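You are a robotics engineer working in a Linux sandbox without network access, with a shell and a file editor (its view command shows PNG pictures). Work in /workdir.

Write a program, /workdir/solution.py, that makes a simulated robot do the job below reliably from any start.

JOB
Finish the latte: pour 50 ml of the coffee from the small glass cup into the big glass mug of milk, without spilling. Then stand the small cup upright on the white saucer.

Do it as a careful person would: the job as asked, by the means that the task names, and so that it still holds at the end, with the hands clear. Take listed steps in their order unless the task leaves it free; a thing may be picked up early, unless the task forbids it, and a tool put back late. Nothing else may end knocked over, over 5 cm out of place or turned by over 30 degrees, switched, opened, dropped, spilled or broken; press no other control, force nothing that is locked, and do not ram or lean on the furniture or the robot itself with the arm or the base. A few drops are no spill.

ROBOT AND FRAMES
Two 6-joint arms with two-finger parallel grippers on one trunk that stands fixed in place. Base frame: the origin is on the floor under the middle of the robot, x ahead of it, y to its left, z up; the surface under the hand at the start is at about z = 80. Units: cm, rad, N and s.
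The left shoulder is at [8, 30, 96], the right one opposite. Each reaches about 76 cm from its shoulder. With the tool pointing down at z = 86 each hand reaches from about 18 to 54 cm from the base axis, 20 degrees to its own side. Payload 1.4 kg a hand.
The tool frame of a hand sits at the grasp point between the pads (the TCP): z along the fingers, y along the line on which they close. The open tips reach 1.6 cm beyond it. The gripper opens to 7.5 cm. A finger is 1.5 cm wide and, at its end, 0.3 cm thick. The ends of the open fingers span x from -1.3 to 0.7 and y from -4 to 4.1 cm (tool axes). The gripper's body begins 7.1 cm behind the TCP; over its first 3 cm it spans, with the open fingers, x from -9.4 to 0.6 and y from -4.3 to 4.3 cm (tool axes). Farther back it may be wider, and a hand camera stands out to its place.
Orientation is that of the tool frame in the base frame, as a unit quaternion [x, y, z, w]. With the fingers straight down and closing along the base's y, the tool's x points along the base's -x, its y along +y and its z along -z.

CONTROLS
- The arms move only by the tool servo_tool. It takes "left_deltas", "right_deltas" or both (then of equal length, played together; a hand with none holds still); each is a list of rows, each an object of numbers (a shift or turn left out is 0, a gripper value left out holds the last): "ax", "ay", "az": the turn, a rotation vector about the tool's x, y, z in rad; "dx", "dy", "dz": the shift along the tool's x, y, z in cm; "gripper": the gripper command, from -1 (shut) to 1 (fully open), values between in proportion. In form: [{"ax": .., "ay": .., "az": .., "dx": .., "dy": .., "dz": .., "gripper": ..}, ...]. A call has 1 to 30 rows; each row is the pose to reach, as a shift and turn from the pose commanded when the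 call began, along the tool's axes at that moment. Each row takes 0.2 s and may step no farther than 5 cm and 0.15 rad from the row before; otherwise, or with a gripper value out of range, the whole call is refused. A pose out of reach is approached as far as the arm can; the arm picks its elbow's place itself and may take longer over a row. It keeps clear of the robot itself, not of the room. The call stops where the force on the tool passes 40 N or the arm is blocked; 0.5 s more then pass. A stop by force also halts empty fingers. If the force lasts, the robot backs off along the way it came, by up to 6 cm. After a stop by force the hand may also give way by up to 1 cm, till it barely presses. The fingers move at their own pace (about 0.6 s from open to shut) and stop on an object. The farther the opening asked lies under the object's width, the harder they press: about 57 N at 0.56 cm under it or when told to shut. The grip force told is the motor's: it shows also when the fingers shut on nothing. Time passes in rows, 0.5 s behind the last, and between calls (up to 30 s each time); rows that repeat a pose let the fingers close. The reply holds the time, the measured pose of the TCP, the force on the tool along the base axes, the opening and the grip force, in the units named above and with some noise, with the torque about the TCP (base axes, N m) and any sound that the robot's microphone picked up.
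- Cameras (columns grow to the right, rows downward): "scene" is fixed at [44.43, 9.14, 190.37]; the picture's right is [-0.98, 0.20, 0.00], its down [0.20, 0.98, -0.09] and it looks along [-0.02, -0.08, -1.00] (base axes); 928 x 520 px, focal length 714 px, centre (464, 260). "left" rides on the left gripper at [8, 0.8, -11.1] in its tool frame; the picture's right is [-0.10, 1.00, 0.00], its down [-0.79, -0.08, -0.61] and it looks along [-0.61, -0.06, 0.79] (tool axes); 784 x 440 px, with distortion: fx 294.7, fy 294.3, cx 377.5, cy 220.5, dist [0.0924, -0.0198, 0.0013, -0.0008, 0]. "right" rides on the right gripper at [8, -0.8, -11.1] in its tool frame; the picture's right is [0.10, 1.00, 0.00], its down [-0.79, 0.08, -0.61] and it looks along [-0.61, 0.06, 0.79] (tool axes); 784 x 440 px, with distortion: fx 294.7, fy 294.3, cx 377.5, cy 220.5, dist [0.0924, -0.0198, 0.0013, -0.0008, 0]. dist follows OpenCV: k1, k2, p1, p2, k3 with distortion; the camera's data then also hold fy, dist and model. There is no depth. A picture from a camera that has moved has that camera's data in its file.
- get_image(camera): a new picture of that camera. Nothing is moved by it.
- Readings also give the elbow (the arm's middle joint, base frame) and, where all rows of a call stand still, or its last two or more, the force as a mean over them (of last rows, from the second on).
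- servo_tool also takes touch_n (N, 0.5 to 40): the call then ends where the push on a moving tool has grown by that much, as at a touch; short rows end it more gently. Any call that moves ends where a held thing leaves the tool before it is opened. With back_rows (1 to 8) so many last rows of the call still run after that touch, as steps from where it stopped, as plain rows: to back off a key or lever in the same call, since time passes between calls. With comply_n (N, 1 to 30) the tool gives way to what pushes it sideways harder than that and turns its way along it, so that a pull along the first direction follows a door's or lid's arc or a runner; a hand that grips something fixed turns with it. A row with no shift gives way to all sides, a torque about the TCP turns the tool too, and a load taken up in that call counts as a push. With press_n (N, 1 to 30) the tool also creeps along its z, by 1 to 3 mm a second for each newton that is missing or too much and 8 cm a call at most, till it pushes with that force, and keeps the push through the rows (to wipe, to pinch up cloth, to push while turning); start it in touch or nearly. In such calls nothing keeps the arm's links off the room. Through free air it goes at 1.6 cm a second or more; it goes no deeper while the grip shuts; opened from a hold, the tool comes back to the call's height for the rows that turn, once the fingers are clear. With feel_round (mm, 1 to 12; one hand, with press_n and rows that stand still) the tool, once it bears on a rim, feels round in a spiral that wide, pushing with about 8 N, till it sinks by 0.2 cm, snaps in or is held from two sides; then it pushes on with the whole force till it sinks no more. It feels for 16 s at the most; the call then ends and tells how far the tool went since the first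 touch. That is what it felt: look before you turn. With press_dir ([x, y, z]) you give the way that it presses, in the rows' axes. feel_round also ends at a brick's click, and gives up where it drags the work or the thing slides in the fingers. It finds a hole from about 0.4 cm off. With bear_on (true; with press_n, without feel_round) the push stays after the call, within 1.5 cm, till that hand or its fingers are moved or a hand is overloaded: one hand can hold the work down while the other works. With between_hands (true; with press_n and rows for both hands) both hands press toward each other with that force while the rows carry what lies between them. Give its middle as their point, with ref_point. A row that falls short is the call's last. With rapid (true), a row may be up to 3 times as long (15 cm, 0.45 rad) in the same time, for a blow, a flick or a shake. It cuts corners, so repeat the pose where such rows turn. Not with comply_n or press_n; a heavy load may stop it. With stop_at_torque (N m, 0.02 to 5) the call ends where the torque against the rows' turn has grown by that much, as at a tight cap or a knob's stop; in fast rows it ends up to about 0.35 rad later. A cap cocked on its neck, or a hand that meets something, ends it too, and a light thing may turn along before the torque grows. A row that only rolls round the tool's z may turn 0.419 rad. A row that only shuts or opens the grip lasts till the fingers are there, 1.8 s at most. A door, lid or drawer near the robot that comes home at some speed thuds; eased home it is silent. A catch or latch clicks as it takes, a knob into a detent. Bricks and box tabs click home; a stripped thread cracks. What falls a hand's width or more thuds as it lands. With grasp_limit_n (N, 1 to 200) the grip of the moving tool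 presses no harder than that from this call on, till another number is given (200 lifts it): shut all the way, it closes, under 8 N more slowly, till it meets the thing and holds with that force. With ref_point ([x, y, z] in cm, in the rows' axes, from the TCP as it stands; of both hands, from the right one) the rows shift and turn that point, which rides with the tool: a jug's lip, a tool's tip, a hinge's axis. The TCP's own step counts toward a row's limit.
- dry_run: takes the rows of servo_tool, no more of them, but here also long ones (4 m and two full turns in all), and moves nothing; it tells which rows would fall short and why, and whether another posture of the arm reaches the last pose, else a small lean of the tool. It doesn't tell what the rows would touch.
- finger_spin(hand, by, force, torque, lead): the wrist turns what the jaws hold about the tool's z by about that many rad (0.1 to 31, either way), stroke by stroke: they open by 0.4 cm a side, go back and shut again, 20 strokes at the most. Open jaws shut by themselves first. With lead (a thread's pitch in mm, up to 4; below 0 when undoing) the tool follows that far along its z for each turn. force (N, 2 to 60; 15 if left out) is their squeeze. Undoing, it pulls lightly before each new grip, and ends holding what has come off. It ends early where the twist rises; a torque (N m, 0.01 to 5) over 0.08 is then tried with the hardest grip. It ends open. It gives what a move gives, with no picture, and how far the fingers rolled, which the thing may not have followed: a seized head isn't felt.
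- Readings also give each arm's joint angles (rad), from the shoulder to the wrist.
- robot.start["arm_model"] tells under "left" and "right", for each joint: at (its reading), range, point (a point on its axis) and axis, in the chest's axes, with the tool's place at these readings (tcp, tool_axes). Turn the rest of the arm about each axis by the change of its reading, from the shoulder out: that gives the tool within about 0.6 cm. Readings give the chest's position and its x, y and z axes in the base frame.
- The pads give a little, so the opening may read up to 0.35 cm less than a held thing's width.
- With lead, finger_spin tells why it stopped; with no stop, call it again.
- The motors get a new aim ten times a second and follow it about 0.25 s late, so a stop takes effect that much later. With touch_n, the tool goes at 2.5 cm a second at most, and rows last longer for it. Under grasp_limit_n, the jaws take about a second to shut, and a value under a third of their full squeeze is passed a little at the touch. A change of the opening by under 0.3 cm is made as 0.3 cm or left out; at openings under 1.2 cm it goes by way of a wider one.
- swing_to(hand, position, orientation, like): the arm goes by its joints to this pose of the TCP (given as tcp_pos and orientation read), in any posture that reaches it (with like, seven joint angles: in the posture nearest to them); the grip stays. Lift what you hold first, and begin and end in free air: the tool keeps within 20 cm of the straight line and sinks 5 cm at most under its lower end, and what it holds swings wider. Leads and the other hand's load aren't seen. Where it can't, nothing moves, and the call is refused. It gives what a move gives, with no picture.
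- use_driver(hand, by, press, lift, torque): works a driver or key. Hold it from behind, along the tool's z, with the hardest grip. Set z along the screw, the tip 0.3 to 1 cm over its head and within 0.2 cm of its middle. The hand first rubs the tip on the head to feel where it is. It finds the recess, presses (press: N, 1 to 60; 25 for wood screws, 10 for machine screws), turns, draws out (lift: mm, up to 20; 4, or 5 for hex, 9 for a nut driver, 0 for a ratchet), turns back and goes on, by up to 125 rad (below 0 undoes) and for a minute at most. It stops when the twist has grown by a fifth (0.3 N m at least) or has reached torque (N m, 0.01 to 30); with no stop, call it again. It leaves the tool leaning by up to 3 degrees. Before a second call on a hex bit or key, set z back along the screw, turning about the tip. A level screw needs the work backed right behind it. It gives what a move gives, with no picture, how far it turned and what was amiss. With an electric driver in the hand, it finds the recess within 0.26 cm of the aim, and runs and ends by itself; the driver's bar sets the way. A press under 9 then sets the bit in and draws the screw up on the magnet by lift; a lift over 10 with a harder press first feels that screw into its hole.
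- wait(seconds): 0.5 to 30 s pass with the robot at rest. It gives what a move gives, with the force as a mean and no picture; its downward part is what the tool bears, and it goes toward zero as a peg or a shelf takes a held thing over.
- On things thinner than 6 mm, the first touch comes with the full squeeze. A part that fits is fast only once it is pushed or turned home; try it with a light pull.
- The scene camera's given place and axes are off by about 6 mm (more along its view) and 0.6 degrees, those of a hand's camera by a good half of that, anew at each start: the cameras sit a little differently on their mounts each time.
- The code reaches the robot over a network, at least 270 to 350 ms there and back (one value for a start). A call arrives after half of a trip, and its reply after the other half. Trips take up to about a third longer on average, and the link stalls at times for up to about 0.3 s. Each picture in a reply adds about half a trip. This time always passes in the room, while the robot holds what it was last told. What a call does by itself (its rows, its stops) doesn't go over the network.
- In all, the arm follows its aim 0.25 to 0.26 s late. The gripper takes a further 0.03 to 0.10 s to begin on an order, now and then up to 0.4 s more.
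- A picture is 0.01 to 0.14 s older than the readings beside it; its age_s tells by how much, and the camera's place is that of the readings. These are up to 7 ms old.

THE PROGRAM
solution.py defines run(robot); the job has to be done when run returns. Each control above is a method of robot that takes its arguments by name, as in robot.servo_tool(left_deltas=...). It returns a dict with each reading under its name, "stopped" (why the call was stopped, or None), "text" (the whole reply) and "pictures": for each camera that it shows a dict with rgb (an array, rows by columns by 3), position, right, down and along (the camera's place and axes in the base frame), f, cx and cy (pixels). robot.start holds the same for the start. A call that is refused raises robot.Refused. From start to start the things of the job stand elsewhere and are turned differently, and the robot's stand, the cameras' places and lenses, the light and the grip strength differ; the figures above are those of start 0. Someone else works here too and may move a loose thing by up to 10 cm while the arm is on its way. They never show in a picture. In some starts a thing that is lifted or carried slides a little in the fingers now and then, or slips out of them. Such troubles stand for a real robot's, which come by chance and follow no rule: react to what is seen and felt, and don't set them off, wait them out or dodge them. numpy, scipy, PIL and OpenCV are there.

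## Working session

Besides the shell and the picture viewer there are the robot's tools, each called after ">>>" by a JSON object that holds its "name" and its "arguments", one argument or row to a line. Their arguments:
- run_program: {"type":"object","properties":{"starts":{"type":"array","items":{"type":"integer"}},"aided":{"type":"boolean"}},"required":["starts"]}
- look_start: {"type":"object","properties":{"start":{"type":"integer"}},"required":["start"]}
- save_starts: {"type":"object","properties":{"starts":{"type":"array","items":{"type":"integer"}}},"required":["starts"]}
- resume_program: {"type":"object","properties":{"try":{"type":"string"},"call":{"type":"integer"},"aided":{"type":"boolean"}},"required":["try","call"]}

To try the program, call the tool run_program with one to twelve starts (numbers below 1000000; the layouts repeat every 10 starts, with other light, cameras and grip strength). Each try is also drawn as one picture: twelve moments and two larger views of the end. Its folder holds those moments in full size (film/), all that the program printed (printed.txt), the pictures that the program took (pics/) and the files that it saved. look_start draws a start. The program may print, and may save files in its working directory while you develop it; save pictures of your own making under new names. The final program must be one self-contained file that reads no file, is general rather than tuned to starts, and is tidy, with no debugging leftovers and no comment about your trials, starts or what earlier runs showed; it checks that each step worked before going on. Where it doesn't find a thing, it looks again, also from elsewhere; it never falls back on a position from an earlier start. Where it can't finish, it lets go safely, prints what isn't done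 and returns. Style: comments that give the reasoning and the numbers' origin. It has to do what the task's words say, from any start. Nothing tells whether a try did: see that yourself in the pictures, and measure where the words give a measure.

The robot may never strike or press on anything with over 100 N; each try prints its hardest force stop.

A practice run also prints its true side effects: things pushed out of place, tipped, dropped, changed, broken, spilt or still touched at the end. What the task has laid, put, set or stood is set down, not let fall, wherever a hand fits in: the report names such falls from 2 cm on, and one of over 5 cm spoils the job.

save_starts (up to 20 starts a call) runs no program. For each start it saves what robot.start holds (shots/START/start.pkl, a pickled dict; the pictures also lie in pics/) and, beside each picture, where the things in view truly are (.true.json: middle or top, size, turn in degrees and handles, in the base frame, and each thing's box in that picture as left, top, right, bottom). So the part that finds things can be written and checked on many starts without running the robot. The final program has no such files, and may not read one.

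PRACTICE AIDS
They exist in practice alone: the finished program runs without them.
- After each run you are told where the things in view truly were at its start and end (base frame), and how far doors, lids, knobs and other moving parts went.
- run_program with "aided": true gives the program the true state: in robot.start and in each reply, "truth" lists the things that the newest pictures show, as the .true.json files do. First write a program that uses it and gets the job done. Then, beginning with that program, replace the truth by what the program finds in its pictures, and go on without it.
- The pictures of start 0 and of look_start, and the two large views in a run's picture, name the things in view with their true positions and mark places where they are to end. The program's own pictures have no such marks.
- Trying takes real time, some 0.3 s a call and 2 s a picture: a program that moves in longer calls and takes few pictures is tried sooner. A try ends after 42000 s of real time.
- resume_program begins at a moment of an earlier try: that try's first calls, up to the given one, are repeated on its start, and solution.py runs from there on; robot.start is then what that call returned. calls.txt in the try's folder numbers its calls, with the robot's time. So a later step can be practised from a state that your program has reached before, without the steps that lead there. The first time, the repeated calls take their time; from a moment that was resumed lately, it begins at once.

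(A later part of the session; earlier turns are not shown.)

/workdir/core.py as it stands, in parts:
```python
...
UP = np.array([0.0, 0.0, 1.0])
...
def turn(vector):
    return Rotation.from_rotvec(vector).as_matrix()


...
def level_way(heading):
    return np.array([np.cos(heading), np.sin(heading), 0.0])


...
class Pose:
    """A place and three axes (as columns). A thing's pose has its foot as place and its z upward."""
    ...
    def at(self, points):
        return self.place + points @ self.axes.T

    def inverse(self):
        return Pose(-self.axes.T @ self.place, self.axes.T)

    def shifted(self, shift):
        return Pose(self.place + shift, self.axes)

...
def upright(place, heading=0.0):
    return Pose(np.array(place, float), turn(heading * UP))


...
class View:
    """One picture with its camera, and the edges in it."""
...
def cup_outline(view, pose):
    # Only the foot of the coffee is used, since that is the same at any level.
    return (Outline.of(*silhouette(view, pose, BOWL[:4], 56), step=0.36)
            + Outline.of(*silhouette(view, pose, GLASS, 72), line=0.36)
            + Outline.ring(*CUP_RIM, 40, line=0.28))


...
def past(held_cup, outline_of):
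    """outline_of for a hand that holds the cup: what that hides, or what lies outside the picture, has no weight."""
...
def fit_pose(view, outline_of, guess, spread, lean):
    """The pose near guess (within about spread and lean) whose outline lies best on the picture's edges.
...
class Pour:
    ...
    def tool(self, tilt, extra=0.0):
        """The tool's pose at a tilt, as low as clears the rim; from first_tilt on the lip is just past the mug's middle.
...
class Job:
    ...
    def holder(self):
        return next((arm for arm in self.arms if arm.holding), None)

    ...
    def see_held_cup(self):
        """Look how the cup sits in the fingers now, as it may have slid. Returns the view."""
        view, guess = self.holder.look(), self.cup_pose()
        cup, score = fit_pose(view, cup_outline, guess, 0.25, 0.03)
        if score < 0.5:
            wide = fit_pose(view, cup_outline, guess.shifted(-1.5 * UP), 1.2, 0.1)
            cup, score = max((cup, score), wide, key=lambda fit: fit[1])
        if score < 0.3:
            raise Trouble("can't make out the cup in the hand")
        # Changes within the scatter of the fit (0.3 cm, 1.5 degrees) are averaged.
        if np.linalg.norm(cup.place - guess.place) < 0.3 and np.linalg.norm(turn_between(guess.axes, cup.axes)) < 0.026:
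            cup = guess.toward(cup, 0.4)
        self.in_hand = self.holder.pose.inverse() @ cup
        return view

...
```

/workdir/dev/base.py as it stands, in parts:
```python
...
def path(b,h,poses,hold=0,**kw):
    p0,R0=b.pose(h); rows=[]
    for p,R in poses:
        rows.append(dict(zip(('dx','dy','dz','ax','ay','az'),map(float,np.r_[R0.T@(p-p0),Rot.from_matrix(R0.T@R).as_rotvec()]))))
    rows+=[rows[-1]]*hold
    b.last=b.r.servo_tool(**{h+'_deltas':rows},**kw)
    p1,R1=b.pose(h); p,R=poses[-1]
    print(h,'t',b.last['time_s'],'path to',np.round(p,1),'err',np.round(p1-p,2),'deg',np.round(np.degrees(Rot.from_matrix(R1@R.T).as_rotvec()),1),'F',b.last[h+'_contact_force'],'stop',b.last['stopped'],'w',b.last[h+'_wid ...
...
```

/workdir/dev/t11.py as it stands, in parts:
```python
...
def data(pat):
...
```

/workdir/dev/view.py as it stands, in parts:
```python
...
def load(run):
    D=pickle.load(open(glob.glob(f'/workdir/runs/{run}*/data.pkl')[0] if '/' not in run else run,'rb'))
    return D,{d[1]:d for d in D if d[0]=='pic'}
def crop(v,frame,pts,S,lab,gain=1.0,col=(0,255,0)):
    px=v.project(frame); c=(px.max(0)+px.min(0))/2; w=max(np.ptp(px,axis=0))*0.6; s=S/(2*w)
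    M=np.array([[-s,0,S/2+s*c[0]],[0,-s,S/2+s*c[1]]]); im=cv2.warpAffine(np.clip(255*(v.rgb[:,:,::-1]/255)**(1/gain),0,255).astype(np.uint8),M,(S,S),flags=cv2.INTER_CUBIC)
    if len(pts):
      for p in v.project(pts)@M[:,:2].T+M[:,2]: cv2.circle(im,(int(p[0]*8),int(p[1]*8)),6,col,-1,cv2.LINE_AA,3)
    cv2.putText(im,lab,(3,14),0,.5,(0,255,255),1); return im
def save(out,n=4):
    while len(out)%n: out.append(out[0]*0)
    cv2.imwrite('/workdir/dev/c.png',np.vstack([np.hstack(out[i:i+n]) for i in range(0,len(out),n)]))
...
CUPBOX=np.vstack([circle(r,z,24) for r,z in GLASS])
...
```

View /workdir/dev/c.png

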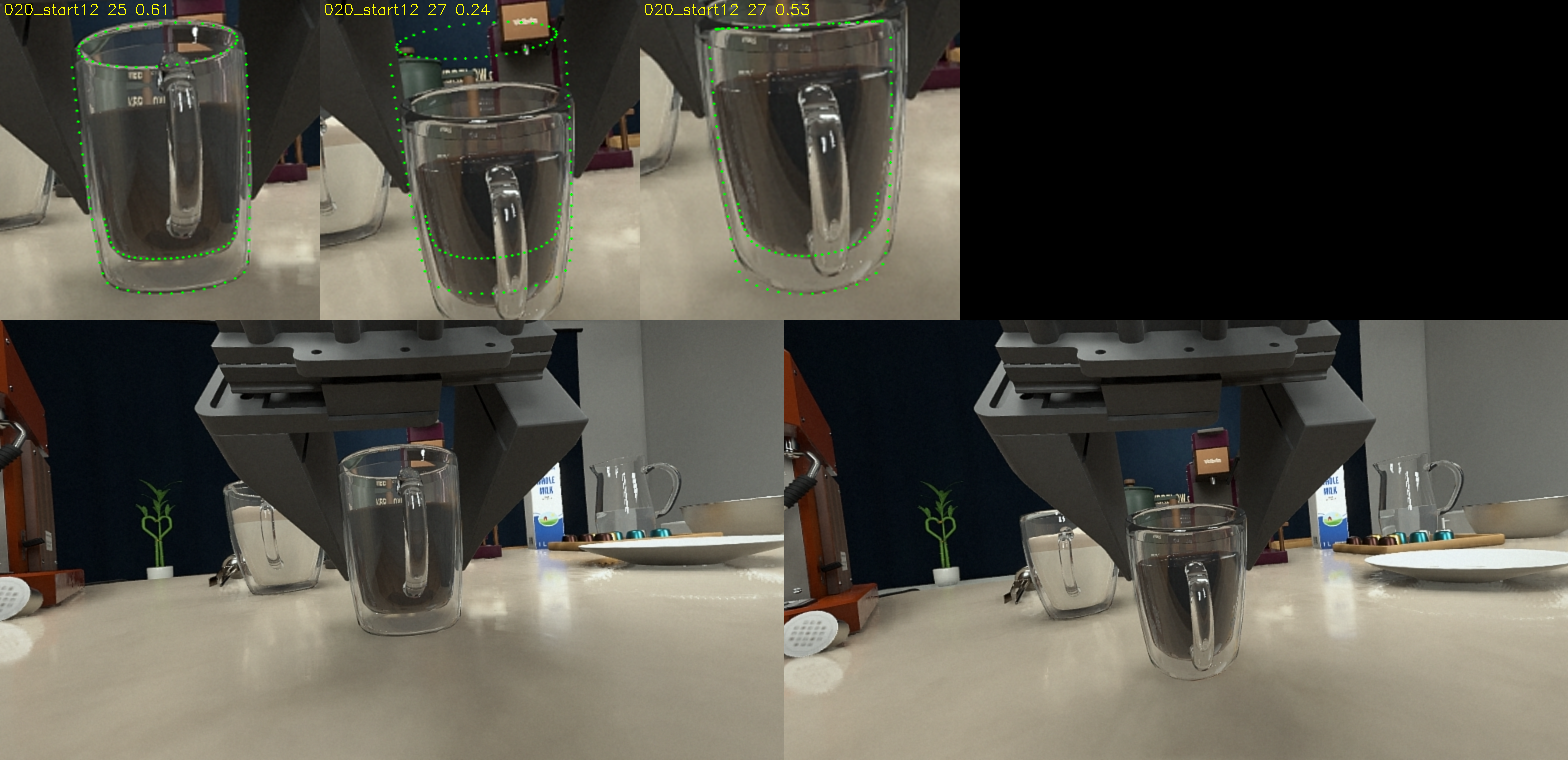

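```bash
cd /workdir; python3 - <<'E'
s=open('core.py').read()
def rep(a,b):
    global s
    assert s.count(a)==1,(s.count(a),a); s=s.replace(a,b)
rep('''            wide = fit_pose(view, cup_outline, guess.shifted(-1.5 * UP), 1.2, 0.1)
            cup, score = max((cup, score), wide, key=lambda fit: fit[1])
''','''            # A sliding cup drops until its taper catches, and may swing about the line between the pads.
            dropped = self.in_hand @ upright(-2.0 * UP)
            swung = [self.holder.pose @ Pose(np.zeros(3), turn([0.0, swing, 0.0])) @ dropped
                     for swing in (-0.4, -0.2, 0.0, 0.2, 0.4)]
            cup, score = max([(cup, score)] + [fit_pose(view, cup_outline, pose, 0.8, 0.07) for pose in swung],
                             key=lambda fit: fit[1])
''')
open('core.py','w').write(s)
E
cat > dev/t21.py <<'E'
import sys,glob,time; sys.path.insert(0,'/workdir/dev')
from view import *
out=[]
for f in sorted(glob.glob('/workdir/runs/0[12]*/data.pkl')):
    try: D,P=load(f)
    except Exception: continue
    seen=set()
    for d in D:
        if d[0]=='fit' and d[2]=='see_held_cup' and d[5]<0.5 and d[1] not in seen:
            seen.add(d[1]); v=View(P[d[1]][3]); pic=P[d[1]][3]; guess=Pose(*d[3])
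            # tool from the camera
            C=np.array([[-0.10,1,0],[-0.79,-0.08,-0.61],[-0.61,-0.06,0.79]]); A=Rotation.from_matrix(v.axes.T@C).as_matrix(); tool=Pose(v.eye-A@np.array([8,.8,-11.1]),A)
            ih=tool.inverse()@guess; t=time.time()
            F=[fit_pose(v,cup_outline,tool@Pose(np.zeros(3),turn([0,s,0.]))@ih@upright(-2*UP),0.8,0.07) for s in (-.4,-.2,0,.2,.4)]
            c,sc=max(F,key=lambda x:x[1]); T=[o['tilt'] for o in P[d[1]][4] if o['name']=='small glass cup']
            print(f.split('/')[-2],d[1],np.round([x[1] for x in F],2),'tcp in cup',np.round((c.inverse()@tool).place,2),'tilt %.0f'%np.degrees(np.arccos(c.axes[2,2])),'true',T,'%.1fs'%(time.time()-t))
            out.append(crop(v,c.at(CUPBOX),c.at(cup_outline(v,c).points),320,f'{d[1]} {sc:.2f}'))
save(out,4)
E
python3 dev/t21.py; grep SEE_HELD runs/020_start39/log.txt | cut -c1-100 | awk 'NR>10'
```

```text
013_start4 24 [0.64 0.63 0.64 0.63 0.45] tcp in cup [-0.71 -0.16  5.5 ] tilt 14 true [10] 2.5s
013_start5 39 [0.49 0.49 0.52 0.51 0.42] tcp in cup [0.25 0.3  3.09] tilt 1 true [4] 2.3s
013_start5 48 [0.4  0.45 0.48 0.48 0.43] tcp in cup [-0.17  0.25  3.14] tilt 2 true [5] 2.5s
013_start5 56 [0.31 0.32 0.35 0.33 0.35] tcp in cup [-0.21  0.2   4.26] tilt 10 true [8] 2.7s
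014_start16 80 [0.39 0.39 0.47 0.47 0.4 ] tcp in cup [0.24 0.11 3.82] tilt 2 true [7] 2.7s
014_start27 26 [0.57 0.66 0.66 0.66 0.5 ] tcp in cup [-1.45 -0.47  6.72] tilt 4 true [9] 2.4s
014_start27 128 [0.29 0.33 0.35 0.33 0.27] tcp in cup [-0.25 -0.28  4.88] tilt 10 true [5] 1.9s
015_start27 23 [0.57 0.65 0.66 0.65 0.58] tcp in cup [-0.5  -0.4   5.75] tilt 3 true [1] 2.1s
015_start27 56 [0.56 0.67 0.67 0.67 0.51] tcp in cup [-1.36 -0.45  6.31] tilt 3 true [9] 1.9s
015_start27 92 [0.54 0.68 0.68 0.68 0.52] tcp in cup [-0.84 -0.38  5.73] tilt 4 true [9] 1.6s
020_start12 27 [0.54 0.55 0.53 0.45 0.44] tcp in cup [-0.44 -0.07  6.07] tilt 14 true [16] 1.9s
  94.9 SEE_HELD_CUP ('tcp in cup', [-0.12, 0.25, 3.5], 'rot', [-0.0, 1.8, -0.1])
  97.9 SEE_HELD_CUP ('tcp in cup', [-0.04, 0.25, 3.49], 'rot', [0.0, 1.9, -0.1])
 101.2 SEE_HELD_CUP ('tcp in cup', [0.01, 0.25, 3.49], 'rot', [0.0, 2.0, -0.1])
 112.7 SEE_HELD_CUP ('tcp in cup', [0.1, 0.26, 3.44], 'rot', [0.1, 2.4, -0.1])
 121.1 SEE_HELD_CUP ('tcp in cup', [0.17, 0.25, 3.43], 'rot', [0.1, 2.9, -0.1])
 172.9 SEE_HELD_CUP ('tcp in cup', [-0.33, -0.01, 3.47], 'rot', [0.4, -2.9, 0.1])
 175.9 SEE_HELD_CUP ('tcp in cup', [-0.33, -0.02, 3.49], 'rot', [0.3, -3.0, 0.1])
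 180.6 SEE_HELD_CUP ('tcp in cup', [-0.48, -0.12, 3.36], 'rot', [-0.1, -5.3, 0.1])
 189.2 SEE_HELD_CUP ('tcp in cup', [-0.68, -0.07, 3.1], 'rot', [-0.4, -7.1, 0.1])
 196.7 SEE_HELD_CUP ('tcp in cup', [-0.67, -0.07, 3.08], 'rot', [-0.4, -7.3, 0.1])
 201.2 SEE_HELD_CUP ('tcp in cup', [-0.69, -0.09, 3.07], 'rot', [-0.2, -7.6, 0.1])
```

View /workdir/dev/c.png

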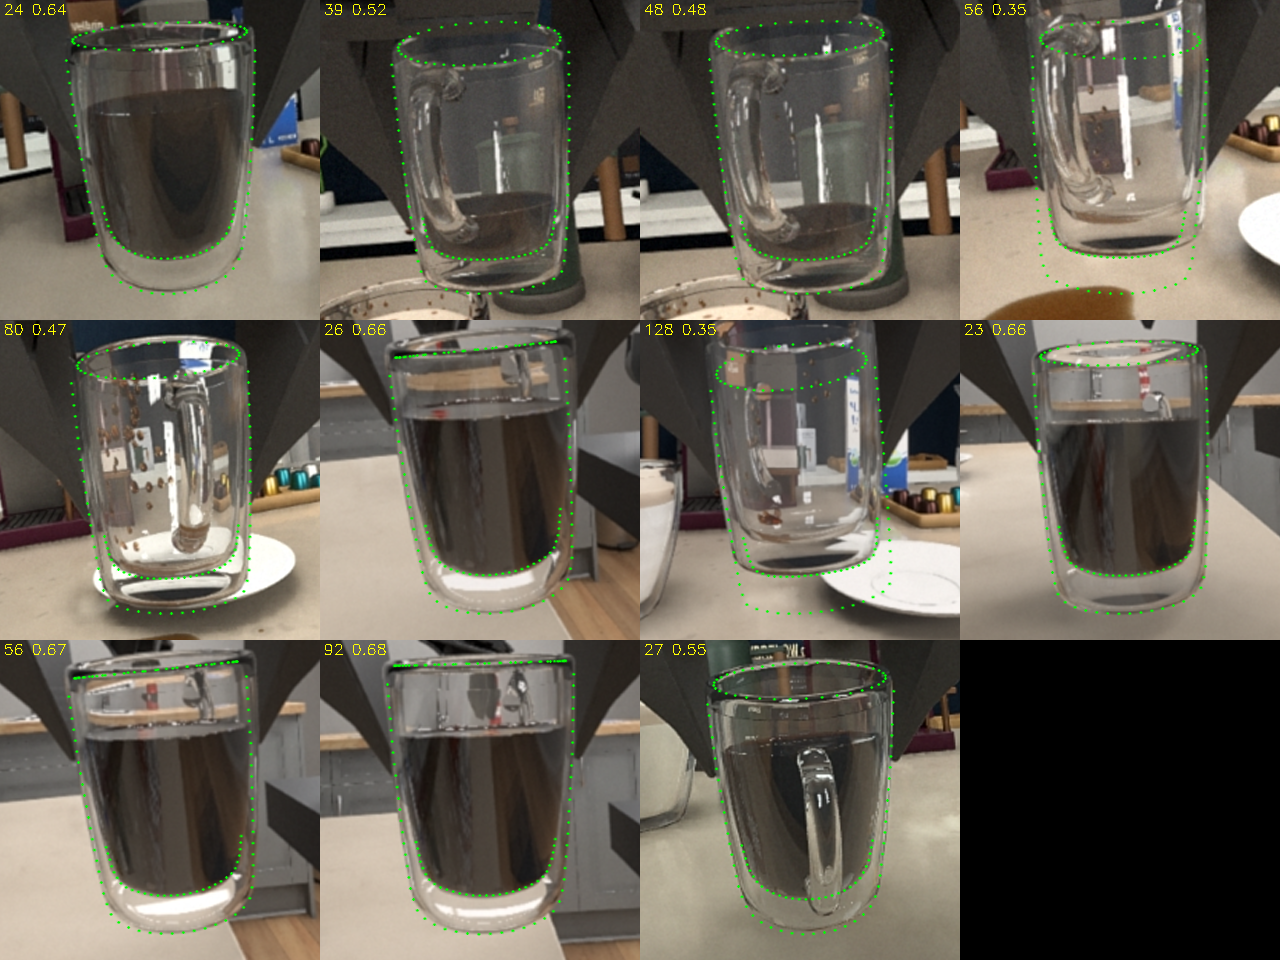

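```bash
cd /workdir; python3 - <<'E'
s=open('core.py').read()
def rep(a,b):
    global s
    assert s.count(a)==1,(s.count(a),a); s=s.replace(a,b)
rep('''            cup, score = max([(cup, score)] + [fit_pose(view, cup_outline, pose, 0.8, 0.07) for pose in swung],
                             key=lambda fit: fit[1])
''','''            slid = max((fit_pose(view, cup_outline, pose, 0.8, 0.07) for pose in swung), key=lambda fit: fit[1])
            # A nearly empty cup scores low in any pose, so only a clearly better one counts.
            if slid[1] > score + 0.05:
                cup, score = slid
''')
open('core.py','w').write(s)
E
cat > dev/t8.py <<'E'
"""false fits: guess put 3..10 cm off the true thing; what does find_near accept?"""
import sys,glob; sys.path.insert(0,'/workdir/dev')
from view import *
from multiprocessing import Pool
def one(f):
    D,P=load(f); rng=np.random.default_rng(len(D)); R=[]; did=set()
    for i,d in enumerate(D):
        if d[0]=='fit' and d[2] in('aim','put_on_saucer','approach') and d[2] not in did and d[5]>0.5:
            did.add(d[2]); v=View(P[d[1]][3]); true=Pose(*d[4])
            if d[2]=='approach': o=cup_outline
            else: o=past(Pose(*[e for e in D[:i] if e[0]=='fit' and e[2]=='see_held_cup'][-1][4]),mug_outline if d[2]=='aim' else saucer_outline)
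            for r in (2.5,3.5,5,6.5,8,10):
              for k in range(2):
                g=Pose(true.place+r*level_way(rng.uniform(0,6.28)),Pose(*d[3]).axes)
                for w in (1.3,2.34):
                    p,s=fit_pose(v,o,g,w,0.05); R.append((d[2],r,w,s,np.linalg.norm(p.place-g.place),np.linalg.norm(p.place-true.place),f.split('/')[-2],d[1]))
    return R
with Pool(2) as P_: R=sum(P_.map(one,sorted(sum([glob.glob(f'/workdir/runs/{p}*/data.pkl') for p in sys.argv[1].split(',')],[]))),[])
for k in ('approach','aim','put_on_saucer'):
    F=sorted([r for r in R if r[0]==k and r[5]>1.0 and r[4]<4.5],key=lambda r:-r[3])
    print(k,'false',len(F),[(round(float(r[3]),2),round(float(r[5]),1),r[2]) for r in F[:10]])
    for r0 in (2.5,3.5): print('   found from',r0,[round(np.mean([r[5]<1 for r in R if r[0]==k and r[1]==r0 and r[2]==w]),2) for w in (1.3,2.34)])
E
time python3 dev/t8.py 016,020,021
```

```text
approach false 39 [(0.57, 6.6, 1.3), (0.57, 6.6, 2.34), (0.57, 6.6, 1.3), (0.54, 6.6, 1.3), (0.54, 9.5, 1.3), (0.51, 3.0, 1.3), (0.5, 3.1, 1.3), (0.49, 8.6, 2.34), (0.49, 8.6, 2.34), (0.49, 8.6, 1.3)]
   found from 2.5 [np.float64(1.0), np.float64(1.0)]
   found from 3.5 [np.float64(1.0), np.float64(1.0)]
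aim false 80 [(0.33, 5.5, 1.3), (0.28, 5.1, 1.3), (0.27, 11.9, 2.34), (0.27, 5.2, 1.3), (0.27, 10.0, 1.3), (0.26, 9.4, 2.34), (0.26, 9.4, 1.3), (0.26, 8.5, 1.3), (0.26, 8.5, 2.34), (0.26, 8.5, 1.3)]
   found from 2.5 [np.float64(1.0), np.float64(1.0)]
   found from 3.5 [np.float64(1.0), np.float64(1.0)]
put_on_saucer false 23 [(0.64, 9.2, 1.3), (0.57, 11.5, 1.3), (0.54, 10.2, 1.3), (0.51, 8.7, 1.3), (0.51, 8.8, 1.3), (0.5, 8.6, 1.3), (0.48, 9.1, 1.3), (0.48, 12.1, 1.3), (0.47, 11.3, 1.3), (0.42, 8.7, 1.3)]
   found from 2.5 [np.float64(1.0), np.float64(1.0)]
   found from 3.5 [np.float64(1.0), np.float64(1.0)]
real	4m36.116s
user	8m1.972s
sys	0m18.698s
```

```bash
cd /workdir; python3 - <<'E'
import sys; sys.path.insert(0,'/workdir/dev')
from view import *
D,P=load('020_start38'); last=None
for d in D:
    if d[0]=='pic':
        T={o['name']:o['centre'] for o in d[4]}
        if 'saucer' in T and 40<d[1]<95: print(d[1],d[2],T['saucer'],end=' | ')
E
echo; grep -E "^ *1[3-8][0-9]\.[0-9] #" runs/020_start38/log.txt | cut -c1-90
sed -i 's/for w in (1.3,2.34):/for w in (1.3,):/; s/for w in (1.3,2.34)\]/for w in (1.3,)]/; s/,f.split(.\/.)\[-2\],d\[1\]))/,p.place[2]-g.place[2],np.degrees(np.linalg.norm(turn_between(p.axes,g.axes)))))/; s/round(float(r\[5\]),1),r\[2\])/round(float(r[5]),1),round(float(r[6]),1),round(float(r[7])))/; s/for k in range(2)/for k in range(3)/; s/for r in (2.5,3.5,5,6.5,8,10)/for r in (3.5,5,6.5,8,10)/; s/for r0 in (2.5,3.5)/for r0 in (3.5,)/' dev/t8.py; python3 dev/t8.py 016,020,021; grep -hE "FIT [0-9]+ (approach|aim|put_on)" runs/0{16,20,21}*/log.txt | python3 -c "
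import sys,re,numpy as np
R={}
for l in sys.stdin:
    m=re.search(r'FIT \d+ (\w+) score (\S+) at .* d (\[.*?\]) lean (\[.*?\])',l); R.setdefault(m[1],[]).append([float(m[2]),*np.abs(eval(m[3])),np.linalg.norm(eval(m[4]))])
for k,v in R.items(): print(k,len(v),'min score',np.min(v,0)[0],'max |d|,lean',np.max(v,0)[1:])"
```

```text
42 scene [55.8, -12.1, 81.0] | 45 scene [55.8, -12.1, 81.0] | 48 scene [55.8, -12.1, 81.0] | 49 left [55.8, -12.1, 81.0] | 52 left [55.8, -12.1, 81.0] | 66 scene [55.8, -12.1, 81.0] | 68 scene [55.8, -12.1, 81.0] | 71 left [55.8, -12.1, 81.0] | 74 left [55.8, -12.1, 81.0] | 77 left [55.8, -12.1, 81.0] | 80 left [46.3, -10.9, 81.0] | 82 left [46.3, -10.9, 81.0] | 85 left [46.3, -10.9, 81.0] | 87 left [46.3, -10.9, 81.0] | 89 left [46.3, -10.9, 81.0] | 90 scene [46.3, -10.9, 81.0] | 93 left [46.3, -10.9, 81.0] | 
 130.2 # 62 left 10 move<back_off<set_down [35.07, 5.85, 89.1] w 7.5 0.2 F [3.0, -2.4, -2.
 132.3 # 63 left 6 move<rise<back_off [34.86, 6.1, 97.87] w 7.5 0.1 F [-1.0, 1.5, -3.4] 
 136.4 # 64 left 16 move<park<survey [31.88, 38.66, 99.7] w 7.5 0.0 F [-3.2, -1.3, -1.5] 
 137.9 # 65 right 3 move<park<survey [31.36, -38.7, 99.15] w 7.5 0.0 F [-3.6, 0.4, -2.7] 
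 147.4 # 67 left 21 move<approach<pick_up [34.83, 5.97, 98.41] w 7.5 0.0 F [-0.1, 0.1, 1.4
 153.9 # 69 left 9 move<approach<pick_up [34.91, 5.48, 89.7] w 7.5 0.1 F [1.6, -0.8, 1.4] 
 155.2 # 70 left 2 move<approach<pick_up [34.74, 5.54, 89.12] w 7.5 0.1 F [-1.7, 0.6, 2.6]
 158.0 # 72 left 4 move<approach<pick_up [36.95, 3.6, 86.63] w 7.5 0.0 F [-4.6, 3.0, 0.5] 
 159.2 # 73 left 2 move<approach<pick_up [37.4, 3.34, 87.04] w 7.5 0.1 F [-3.4, 2.6, 2.1] 
 162.5 # 75 left 6 move<approach<pick_up [41.27, 0.59, 83.82] w 7.5 0.0 F [-0.8, -0.7, 2.0
 163.7 # 76 left 2 move<approach<pick_up [41.31, 0.69, 83.72] w 7.5 0.0 F [-1.1, -0.4, 1.9
 166.1 # 78 left 2 move<approach<pick_up [40.93, 0.88, 83.23] w 7.5 0.0 F [1.6, -1.6, 3.6]
 167.3 # 79 left 2 move<approach<pick_up [40.84, 0.75, 83.27] w 7.5 0.0 F [0.3, -1.1, -0.3
 169.6 # 81 left 2 move<approach<pick_up [40.81, 0.64, 83.31] w 7.5 0.1 F [1.0, -1.0, 0.2]
 173.1 # 83 left 1 grip<pick_up<pour<_p [40.67, 0.65, 83.21] w 5.24 14.5 F [0.6, -0.4, 0.3
 174.5 # 84 left 2 grip<pick_up<pour<_p [40.69, 0.68, 83.21] w 5.21 49.8 F [0.4, -1.1, 0.6
 178.4 # 86 left 6 move<lift<pick_up [40.2, 1.21, 86.03] w 5.21 50.1 F [-0.2, 1.1, -4.4] 
 182.7 # 88 left 12 move<lift<pick_up [39.91, 1.25, 98.28] w 5.21 49.3 F [-0.2, 2.2, -6.2]
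approach false 45 [(0.57, 6.6, -2.7, 8), (0.57, 6.6, -2.7, 8), (0.54, 6.6, -2.6, 7), (0.51, 3.0, -0.9, 2), (0.51, 3.0, -0.9, 2), (0.5, 3.1, -0.9, 2), (0.5, 3.2, -1.0, 2), (0.49, 8.6, -2.9, 1), (0.49, 8.6, -2.9, 1), (0.49, 8.6, -2.9, 1)]
   found from 3.5 [np.float64(0.98)]
aim false 82 [(0.32, 4.7, -2.9, 7), (0.27, 10.0, 1.4, 7), (0.27, 9.9, 1.4, 7), (0.26, 11.4, 1.4, 2), (0.26, 8.5, 0.5, 10), (0.26, 8.5, 0.6, 11), (0.25, 12.1, -1.5, 7), (0.25, 12.1, -1.5, 7), (0.24, 8.8, 0.3, 4), (0.24, 8.6, -0.3, 4)]
   found from 3.5 [np.float64(1.0)]
put_on_saucer false 27 [(0.6, 10.2, 2.3, 15), (0.55, 10.2, 1.3, 17), (0.54, 10.4, 1.4, 16), (0.51, 10.9, 1.1, 16), (0.49, 8.8, -3.0, 8), (0.48, 11.4, 0.8, 16), (0.48, 7.9, -2.8, 7), (0.47, 11.3, 0.7, 16), (0.45, 6.2, 1.2, 15), (0.45, 11.6, 1.8, 9)]
   found from 3.5 [np.float64(1.0)]
approach 85 min score 0.45 max |d|,lean [2.18       1.58       1.53       8.82383137]
aim 39 min score 0.53 max |d|,lean [1.27       0.91       0.8        3.74833296]
put_on_saucer 20 min score 0.74 max |d|,lean [1.14       1.23       0.86       3.04138127]
```

```bash
cd /workdir && ls && cat build.sh && wc -l core.py && sed -n 1,330p core.py
```

```text
build.sh
core.py
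dev
pics
runs
shots
solution.py
start0
#!/bin/sh
cd /workdir; if [ "$1" = dbg ]; then cat core.py dev/tail.py > solution.py; else cp core.py solution.py; fi; python3 -c "import ast;ast.parse(open('/workdir/solution.py').read())"
1090 core.py
"""Pour 50 ml of coffee from the small glass cup into the mug of milk, then stand the cup on the saucer.

The overhead camera finds the three things to about a centimetre. The joints are soft and the
readings are off by some degrees, so each fine move is then aimed by the hand's own camera, which
sees hand and thing in one frame. The fingers take the cup from the side and from above, at a
slant that lets this camera look level through the glass: that makes the cup its own measuring
glass. The coffee goes in by stages, and what is left is read after each.

Lengths are in cm, volumes in ml and angles in rad.
"""
from dataclasses import dataclass

import cv2
import numpy as np
from scipy.spatial.transform import Rotation

WANTED = 50.0
# One more stage gives at least 3 ml, so it is only worth it if more than that is missing.
SHORTFALL = 3.0
UP = np.array([0.0, 0.0, 1.0])
COUNTER = 80.0

# The things, as (radius, height over their foot), traced from level pictures of them.
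GLASS = np.array([(1.9, 0.1), (2.28, 0.27), (2.39, 0.7), (2.55, 2.3), (2.73, 4.9), (2.8, 7.3)])
BOWL = np.array([(1.7, 1.02), (1.93, 1.17), (2.06, 1.5), (2.2, 2.3), (2.39, 4.0), (2.45, 5.4), (2.52, 7.6)])
HANDLE = np.array([(3.7, 6.0), (4.2, 5.9), (4.7, 5.5), (5.05, 4.9), (5.1, 4.2), (4.6, 2.6), (3.4, 1.6)])
CUP_RIM = (2.56, 7.5)
LIP = (2.75, 7.6)
MUG_RIM = (4.3, 10.3)
# The mug is aimed at by its mouth, so these heights count from there: outer wall, milk, and the rim's two edges.
MUG_WALL = np.array([(2.13, -10.35), (3.05, -9.1), (3.76, -6.6), (4.26, -3.55), (4.62, -0.3), (4.57, -0.05)])
MUG_MILK = np.array([(2.13, -9.1), (2.69, -8.1), (3.35, -6.1), (3.86, -3.55), (4.1, -3.0)])
MUG_EDGES = ((4.11, -0.05), (4.57, -0.25))
MUG_RADIUS, MUG_HANDLE_REACH = 4.55, 8.2
SAUCER_RIM = (7.45, 2.0)
SAUCER_WELL = 0.6

# The hand's camera, in tool axes. With the fingers atan(8 / 11.1) = 36 degrees below
# level it is as high as the grasp point and looks level.
CAMERA = np.array([8.0, 0.0, -11.1])
PITCH = np.radians(36)
# Where dry_run keeps that camera out: behind and under these, and this near to the shoulder.
PLATFORM_FRONT, PLATFORM_TOP, SHOULDER_RADIUS = 18.5, 87.5, 7.5
# Low on the cup: it can slide 4 cm before the rim leaves the pads; the camera clears the counter by 2 cm.
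GRIP_HEIGHT = 3.4
# The cup's axis lies a little beyond the grasp point, which keeps the fingers' edges back from the lip.
GRIP_DEPTH = 0.15
GRIP_FORCE = 60
HELD_WIDTH = (5.0, 5.8)
# The height of the grasp point at which the cup passes over the mug even if it has slid down to its rim.
TRAVEL_HEIGHT = COUNTER + MUG_RIM[1] + LIP[1] + 0.5


class Trouble(Exception):
    """A step did not work."""


class CupLost(Trouble):
    """The cup has left the fingers."""


# ---------------------------------------------------------------- geometry

def turn(vector):
    return Rotation.from_rotvec(vector).as_matrix()


def turn_between(first, second):
    return Rotation.from_matrix(second @ first.T).as_rotvec()


def level_way(heading):
    return np.array([np.cos(heading), np.sin(heading), 0.0])


def heading_of(vector):
    return np.arctan2(vector[1], vector[0])


def wrap(angle):
    return (angle + np.pi) % (2 * np.pi) - np.pi


def apart(first, second):
    return np.linalg.norm((first - second)[..., :2], axis=-1)


def circle(radius, z, count):
    angles = np.arange(count) * 2 * np.pi / count
    return np.column_stack([radius * np.cos(angles), radius * np.sin(angles), np.full(count, z)])


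def counter_grid(x_range, y_range, pitch):
    xy = np.mgrid[x_range[0]:x_range[1]:pitch, y_range[0]:y_range[1]:pitch].reshape(2, -1).T
    return np.column_stack([xy, np.full(len(xy), COUNTER)])


@dataclass
class Pose:
    """A place and three axes (as columns). A thing's pose has its foot as place and its z upward."""
    place: np.ndarray
    axes: np.ndarray

    def __matmul__(self, other):
        return Pose(self.at(other.place), self.axes @ other.axes)

    def at(self, points):
        return self.place + points @ self.axes.T

    def inverse(self):
        return Pose(-self.axes.T @ self.place, self.axes.T)

    def shifted(self, shift):
        return Pose(self.place + shift, self.axes)

    def toward(self, other, share):
        return Pose(self.place + share * (other.place - self.place),
                    turn(share * turn_between(self.axes, other.axes)) @ self.axes)


def upright(place, heading=0.0):
    return Pose(np.array(place, float), turn(heading * UP))


def slanted(pitch):
    """Tool axes with the fingers ahead along x, pitched down, and closing along y."""
    return turn([0.0, pitch + np.pi / 2, 0.0])


# The tool as seen from the cup, whose x is taken along the hand's approach.
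GRASP = Pose(np.array([-GRIP_DEPTH, 0.0, GRIP_HEIGHT]), slanted(PITCH))


def raised(tool):
    return tool.shifted((TRAVEL_HEIGHT - tool.place[2]) * UP)


def drawn_back(tool, distance):
    """The tool moved back along its fingers: the way to and from the cup.

    Within 9 cm of the robot's platform it also pitches down, which lifts the camera over that.
    """
    dip = min(distance / 6.0, 1.0) * np.interp(tool.at(CAMERA)[0] - PLATFORM_FRONT, (3.0, 9.0), (0.4, 0.0))
    axes = turn(dip * tool.axes[:, 1]) @ tool.axes
    return Pose(tool.place - distance * axes[:, 2], axes)


# ---------------------------------------------------------------- the cup as a measuring glass

def bowl_radius(z):
    return np.interp(z, BOWL[:, 1], BOWL[:, 0])


def volume_under(level, slope=0.0):
    """What the cup holds under a plane that meets its axis at level and rises by slope."""
    z = np.linspace(BOWL[0, 1], BOWL[-1, 1], 661)
    radius = bowl_radius(z)
    chord = np.clip((z - level) / (max(slope, 1e-6) * radius), -1.0, 1.0)
    return np.trapezoid(radius ** 2 * (np.arccos(chord) - chord * np.sqrt(1 - chord ** 2)), z)


def tilt_that_keeps(volume):
    """The tilt at which the surface of that much coffee reaches the lip."""
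    tilts = np.radians(np.arange(89.0, 0.0, -1.0))
    kept = [volume_under(BOWL[-1, 1] - BOWL[-1, 0] * np.tan(t), np.tan(t)) for t in tilts]
    return np.interp(volume, kept, tilts)


# ---------------------------------------------------------------- pictures

class View:
    """One picture with its camera, and the edges in it."""

    def __init__(self, picture):
        self.eye = np.array(picture["position"], float)
        self.axes = np.array([picture["right"], picture["down"], picture["along"]], float)
        self.focal = np.array([picture["f"], picture.get("fy", picture["f"])])
        self.centre = np.array([picture["cx"], picture["cy"]])
        # The lenses' tangential terms move a point by a fraction of a pixel and are left out.
        self.bulge = picture.get("dist", (0.0, 0.0))[:2]
        self.rgb = np.array(picture["rgb"], np.float32)
        grey = self.rgb.mean(axis=2)
        # A logarithm makes contrasts independent of the exposure; the floor keeps dark grain small.
        self.shade = np.log(grey + 0.25 * np.percentile(grey, 90))
        self._edges = {}

    def project(self, points):
        local = (points - self.eye) @ self.axes.T
        flat = local[..., :2] / np.maximum(local[..., 2:], 1.0)
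        r2 = np.minimum(flat[..., :1] ** 2 + flat[..., 1:] ** 2, 3.0)
        return self.centre + self.focal * flat * (1 + self.bulge[0] * r2 + self.bulge[1] * r2 ** 2)

    @staticmethod
    def sample(image, pixels):
        rows = pixels.reshape(-1, pixels.shape[-2], 2).astype(np.float32)
        # OpenCV maps at most 32767 rows at a time.
        parts = [cv2.remap(image, rows[k:k + 30000], None, cv2.INTER_LINEAR) for k in range(0, len(rows), 30000)]
        return np.concatenate(parts).reshape(pixels.shape[:-1] + image.shape[2:])

    def shade_at(self, points):
        return self.sample(self.shade, self.project(points))

    def slopes(self, blur):
        smooth = cv2.GaussianBlur(self.shade, (0, 0), blur)
        return cv2.Sobel(smooth, -1, 1, 0) / 8, cv2.Sobel(smooth, -1, 0, 1) / 8

    def edges(self, blur):
        """Per pixel the slope of the shade, and the direction of lines as a doubled angle."""
        if blur not in self._edges:
            fx, fy = self.slopes(0.9)
            size = np.hypot(fx, fy) + 1e-6
            # Saturated, so that the faint lines of glass count as much as the clutter behind it.
            weight = np.tanh(size / 0.04) / size ** 2
            lines = [cv2.GaussianBlur(m * weight, (0, 0), blur + 0.3) for m in (fx * fx - fy * fy, 2 * fx * fy)]
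            self._edges[blur] = np.dstack([g * blur / 0.08 for g in self.slopes(blur)] + lines)
        return self._edges[blur]

    def match(self, points, tangents, blur):
        """How well a curve's points lie on a step from dark to bright, and on any line (-1 to 1).

        A step counts as positive where the picture is darker to the right of the curve's direction.
        """
        pixels = self.project(points)
        way = self.project(points + 0.05 * tangents) - pixels
        way /= np.linalg.norm(way, axis=-1, keepdims=True) + 1e-9
        nx, ny = way[..., 1], -way[..., 0]
        gx, gy, cos2, sin2 = np.moveaxis(self.sample(self.edges(blur), pixels), -1, 0)
        step = (gx * nx + gy * ny) / np.sqrt(1 + gx ** 2 + gy ** 2)
        return step, cos2 * (nx * nx - ny * ny) + sin2 * 2 * nx * ny


class Overhead(View):
    """The scene camera's picture. It has no depth, but each rim's height and radius are known."""

    # The part of the counter that the hands reach, in steps of about two pixels.
    PLACES = counter_grid((22, 78), (-48, 48), 0.3)

    def __init__(self, picture):
        super().__init__(picture)
        middle = counter_grid((32, 65), (-25, 25), 1.0)[:, None]
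        self.counter_shade = np.median(self.shade_at(middle))
        self.counter_tint = np.median(self.tint_at(middle))

    def tint_at(self, points):
        colour = self.sample(self.rgb, self.project(points)) + 5.0
        return np.log(colour.max(axis=-1) / colour.min(axis=-1))

    def clutter(self, points):
        """The share of these points that is not bare counter: darker than its shadows, or more coloured."""
        dark = self.shade_at(points) < self.counter_shade - 0.3
        return np.mean(dark | (self.tint_at(points) > self.counter_tint + 0.2), axis=-1)

    def ring(self, places, radius, z, blur=0.8):
        ring = circle(radius, z, 36)
        return [m.mean(axis=1) for m in self.match(places[:, None] + ring, np.cross(UP, ring), blur)]

    def brightness(self, places, radius, z):
        return self.shade_at(places[:, None] + circle(radius, z, 16)) - self.counter_shade

    def cup_score(self, places):
        # The rim is a dark ring with bright counter around it, unlike the round parts of machines.
        around = np.percentile(self.brightness(places, 4.2, 5.0), 30, axis=1)
        return self.ring(places, *CUP_RIM)[1] + np.clip(around + 0.2, -0.5, 0.0)

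    def mug_score(self, places):
        # A ring around foam that, but for spots of coffee, is no darker than the counter.
        foam = np.percentile(self.brightness(places, 2.8, 8.5), 30, axis=1)
        return self.ring(places, *MUG_RIM)[1] + np.clip(foam + 0.1, -0.5, 0.0)

    def saucer_score(self, places):
        # A disc that is brighter than its shadow and than the counter.
        white = np.median(self.brightness(places, 5.5, 1.5), axis=1)
        return self.ring(places, *SAUCER_RIM, blur=1.0)[0] + np.clip(white, -0.5, 0.0)

    def find(self, thing, foot=COUNTER, clear_of=None):
        """The foot of the cup, mug or saucer, or None.

        Whole rims score 0.65 to 0.9. Clutter gets up to 0.4, and 0.5 on the cup's small ring.
        """
        places = self.PLACES + (foot - COUNTER) * UP
        if clear_of is not None:
            places = places[apart(places, clear_of) > SAUCER_RIM[0]]
        score_of, least = {"cup": (self.cup_score, 0.58), "mug": (self.mug_score, 0.48),
                           "saucer": (self.saucer_score, 0.48)}[thing]
        scores = score_of(places)
        return places[scores.argmax()] if scores.max() > least else None

    def handle_heading(self, cup):
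        """Clear glass shows only as a narrow rough streak on the smooth counter."""
        rough = np.abs(cv2.Laplacian(cv2.GaussianBlur(self.shade, (0, 0), 0.6), -1))
        rough = cv2.GaussianBlur(rough, (0, 0), 1.0) + 1e-3
        outward = circle(1.0, 0.0, 120)[:, None]
        arc = cup + outward * HANDLE[:5, :1] + UP * HANDLE[:5, 1:]
        on, left, right = (self.sample(rough, self.project(arc + side * np.cross(UP, outward)))
                           for side in (0.0, 1.1, -1.1))
        return heading_of(outward[np.log(on / np.maximum(left, right)).mean(axis=1).argmax(), 0])


@dataclass
class Outline:
    """Points of a thing's outline in its own frame, and their weights as steps and as lines."""
    points: np.ndarray
    tangents: np.ndarray
    steps: np.ndarray
    lines: np.ndarray

    @classmethod
    def of(cls, points, tangents, step=0.0, line=0.0):
        share = np.full(len(points), 1.0 / len(points))
        return cls(points, tangents, step * share, line * share)

    @classmethod
    def ring(cls, radius, z, count, **weights):
        points = circle(radius, z, count)
        return cls.of(points, np.cross(UP, points), **weights)

    def __add__(self, other):
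        return Outline(*(np.concatenate(pair) for pair in zip(vars(self).values(), vars(other).values())))


def silhouette(view, pose, profile, count):
    """Points and tangents along the sides and the foot of a round convex body, clockwise in the picture."""
    cloud = np.vstack([circle(radius, z, 72) for radius, z in profile])
    pixels = view.project(pose.at(cloud)).astype(np.float32)
    order = cv2.convexHull(pixels, returnPoints=False)[:, 0]
    order = np.append(order, order[0])
    run = np.append(0, np.cumsum(np.linalg.norm(np.diff(pixels[order], axis=0), axis=1)))
    at = np.arange(count) * run[-1] / count
    before, points, after = (np.column_stack([np.interp((at + step) % run[-1], run, c) for c in cloud[order].T])
                             for step in (-2.0, 0.0, 2.0))
```

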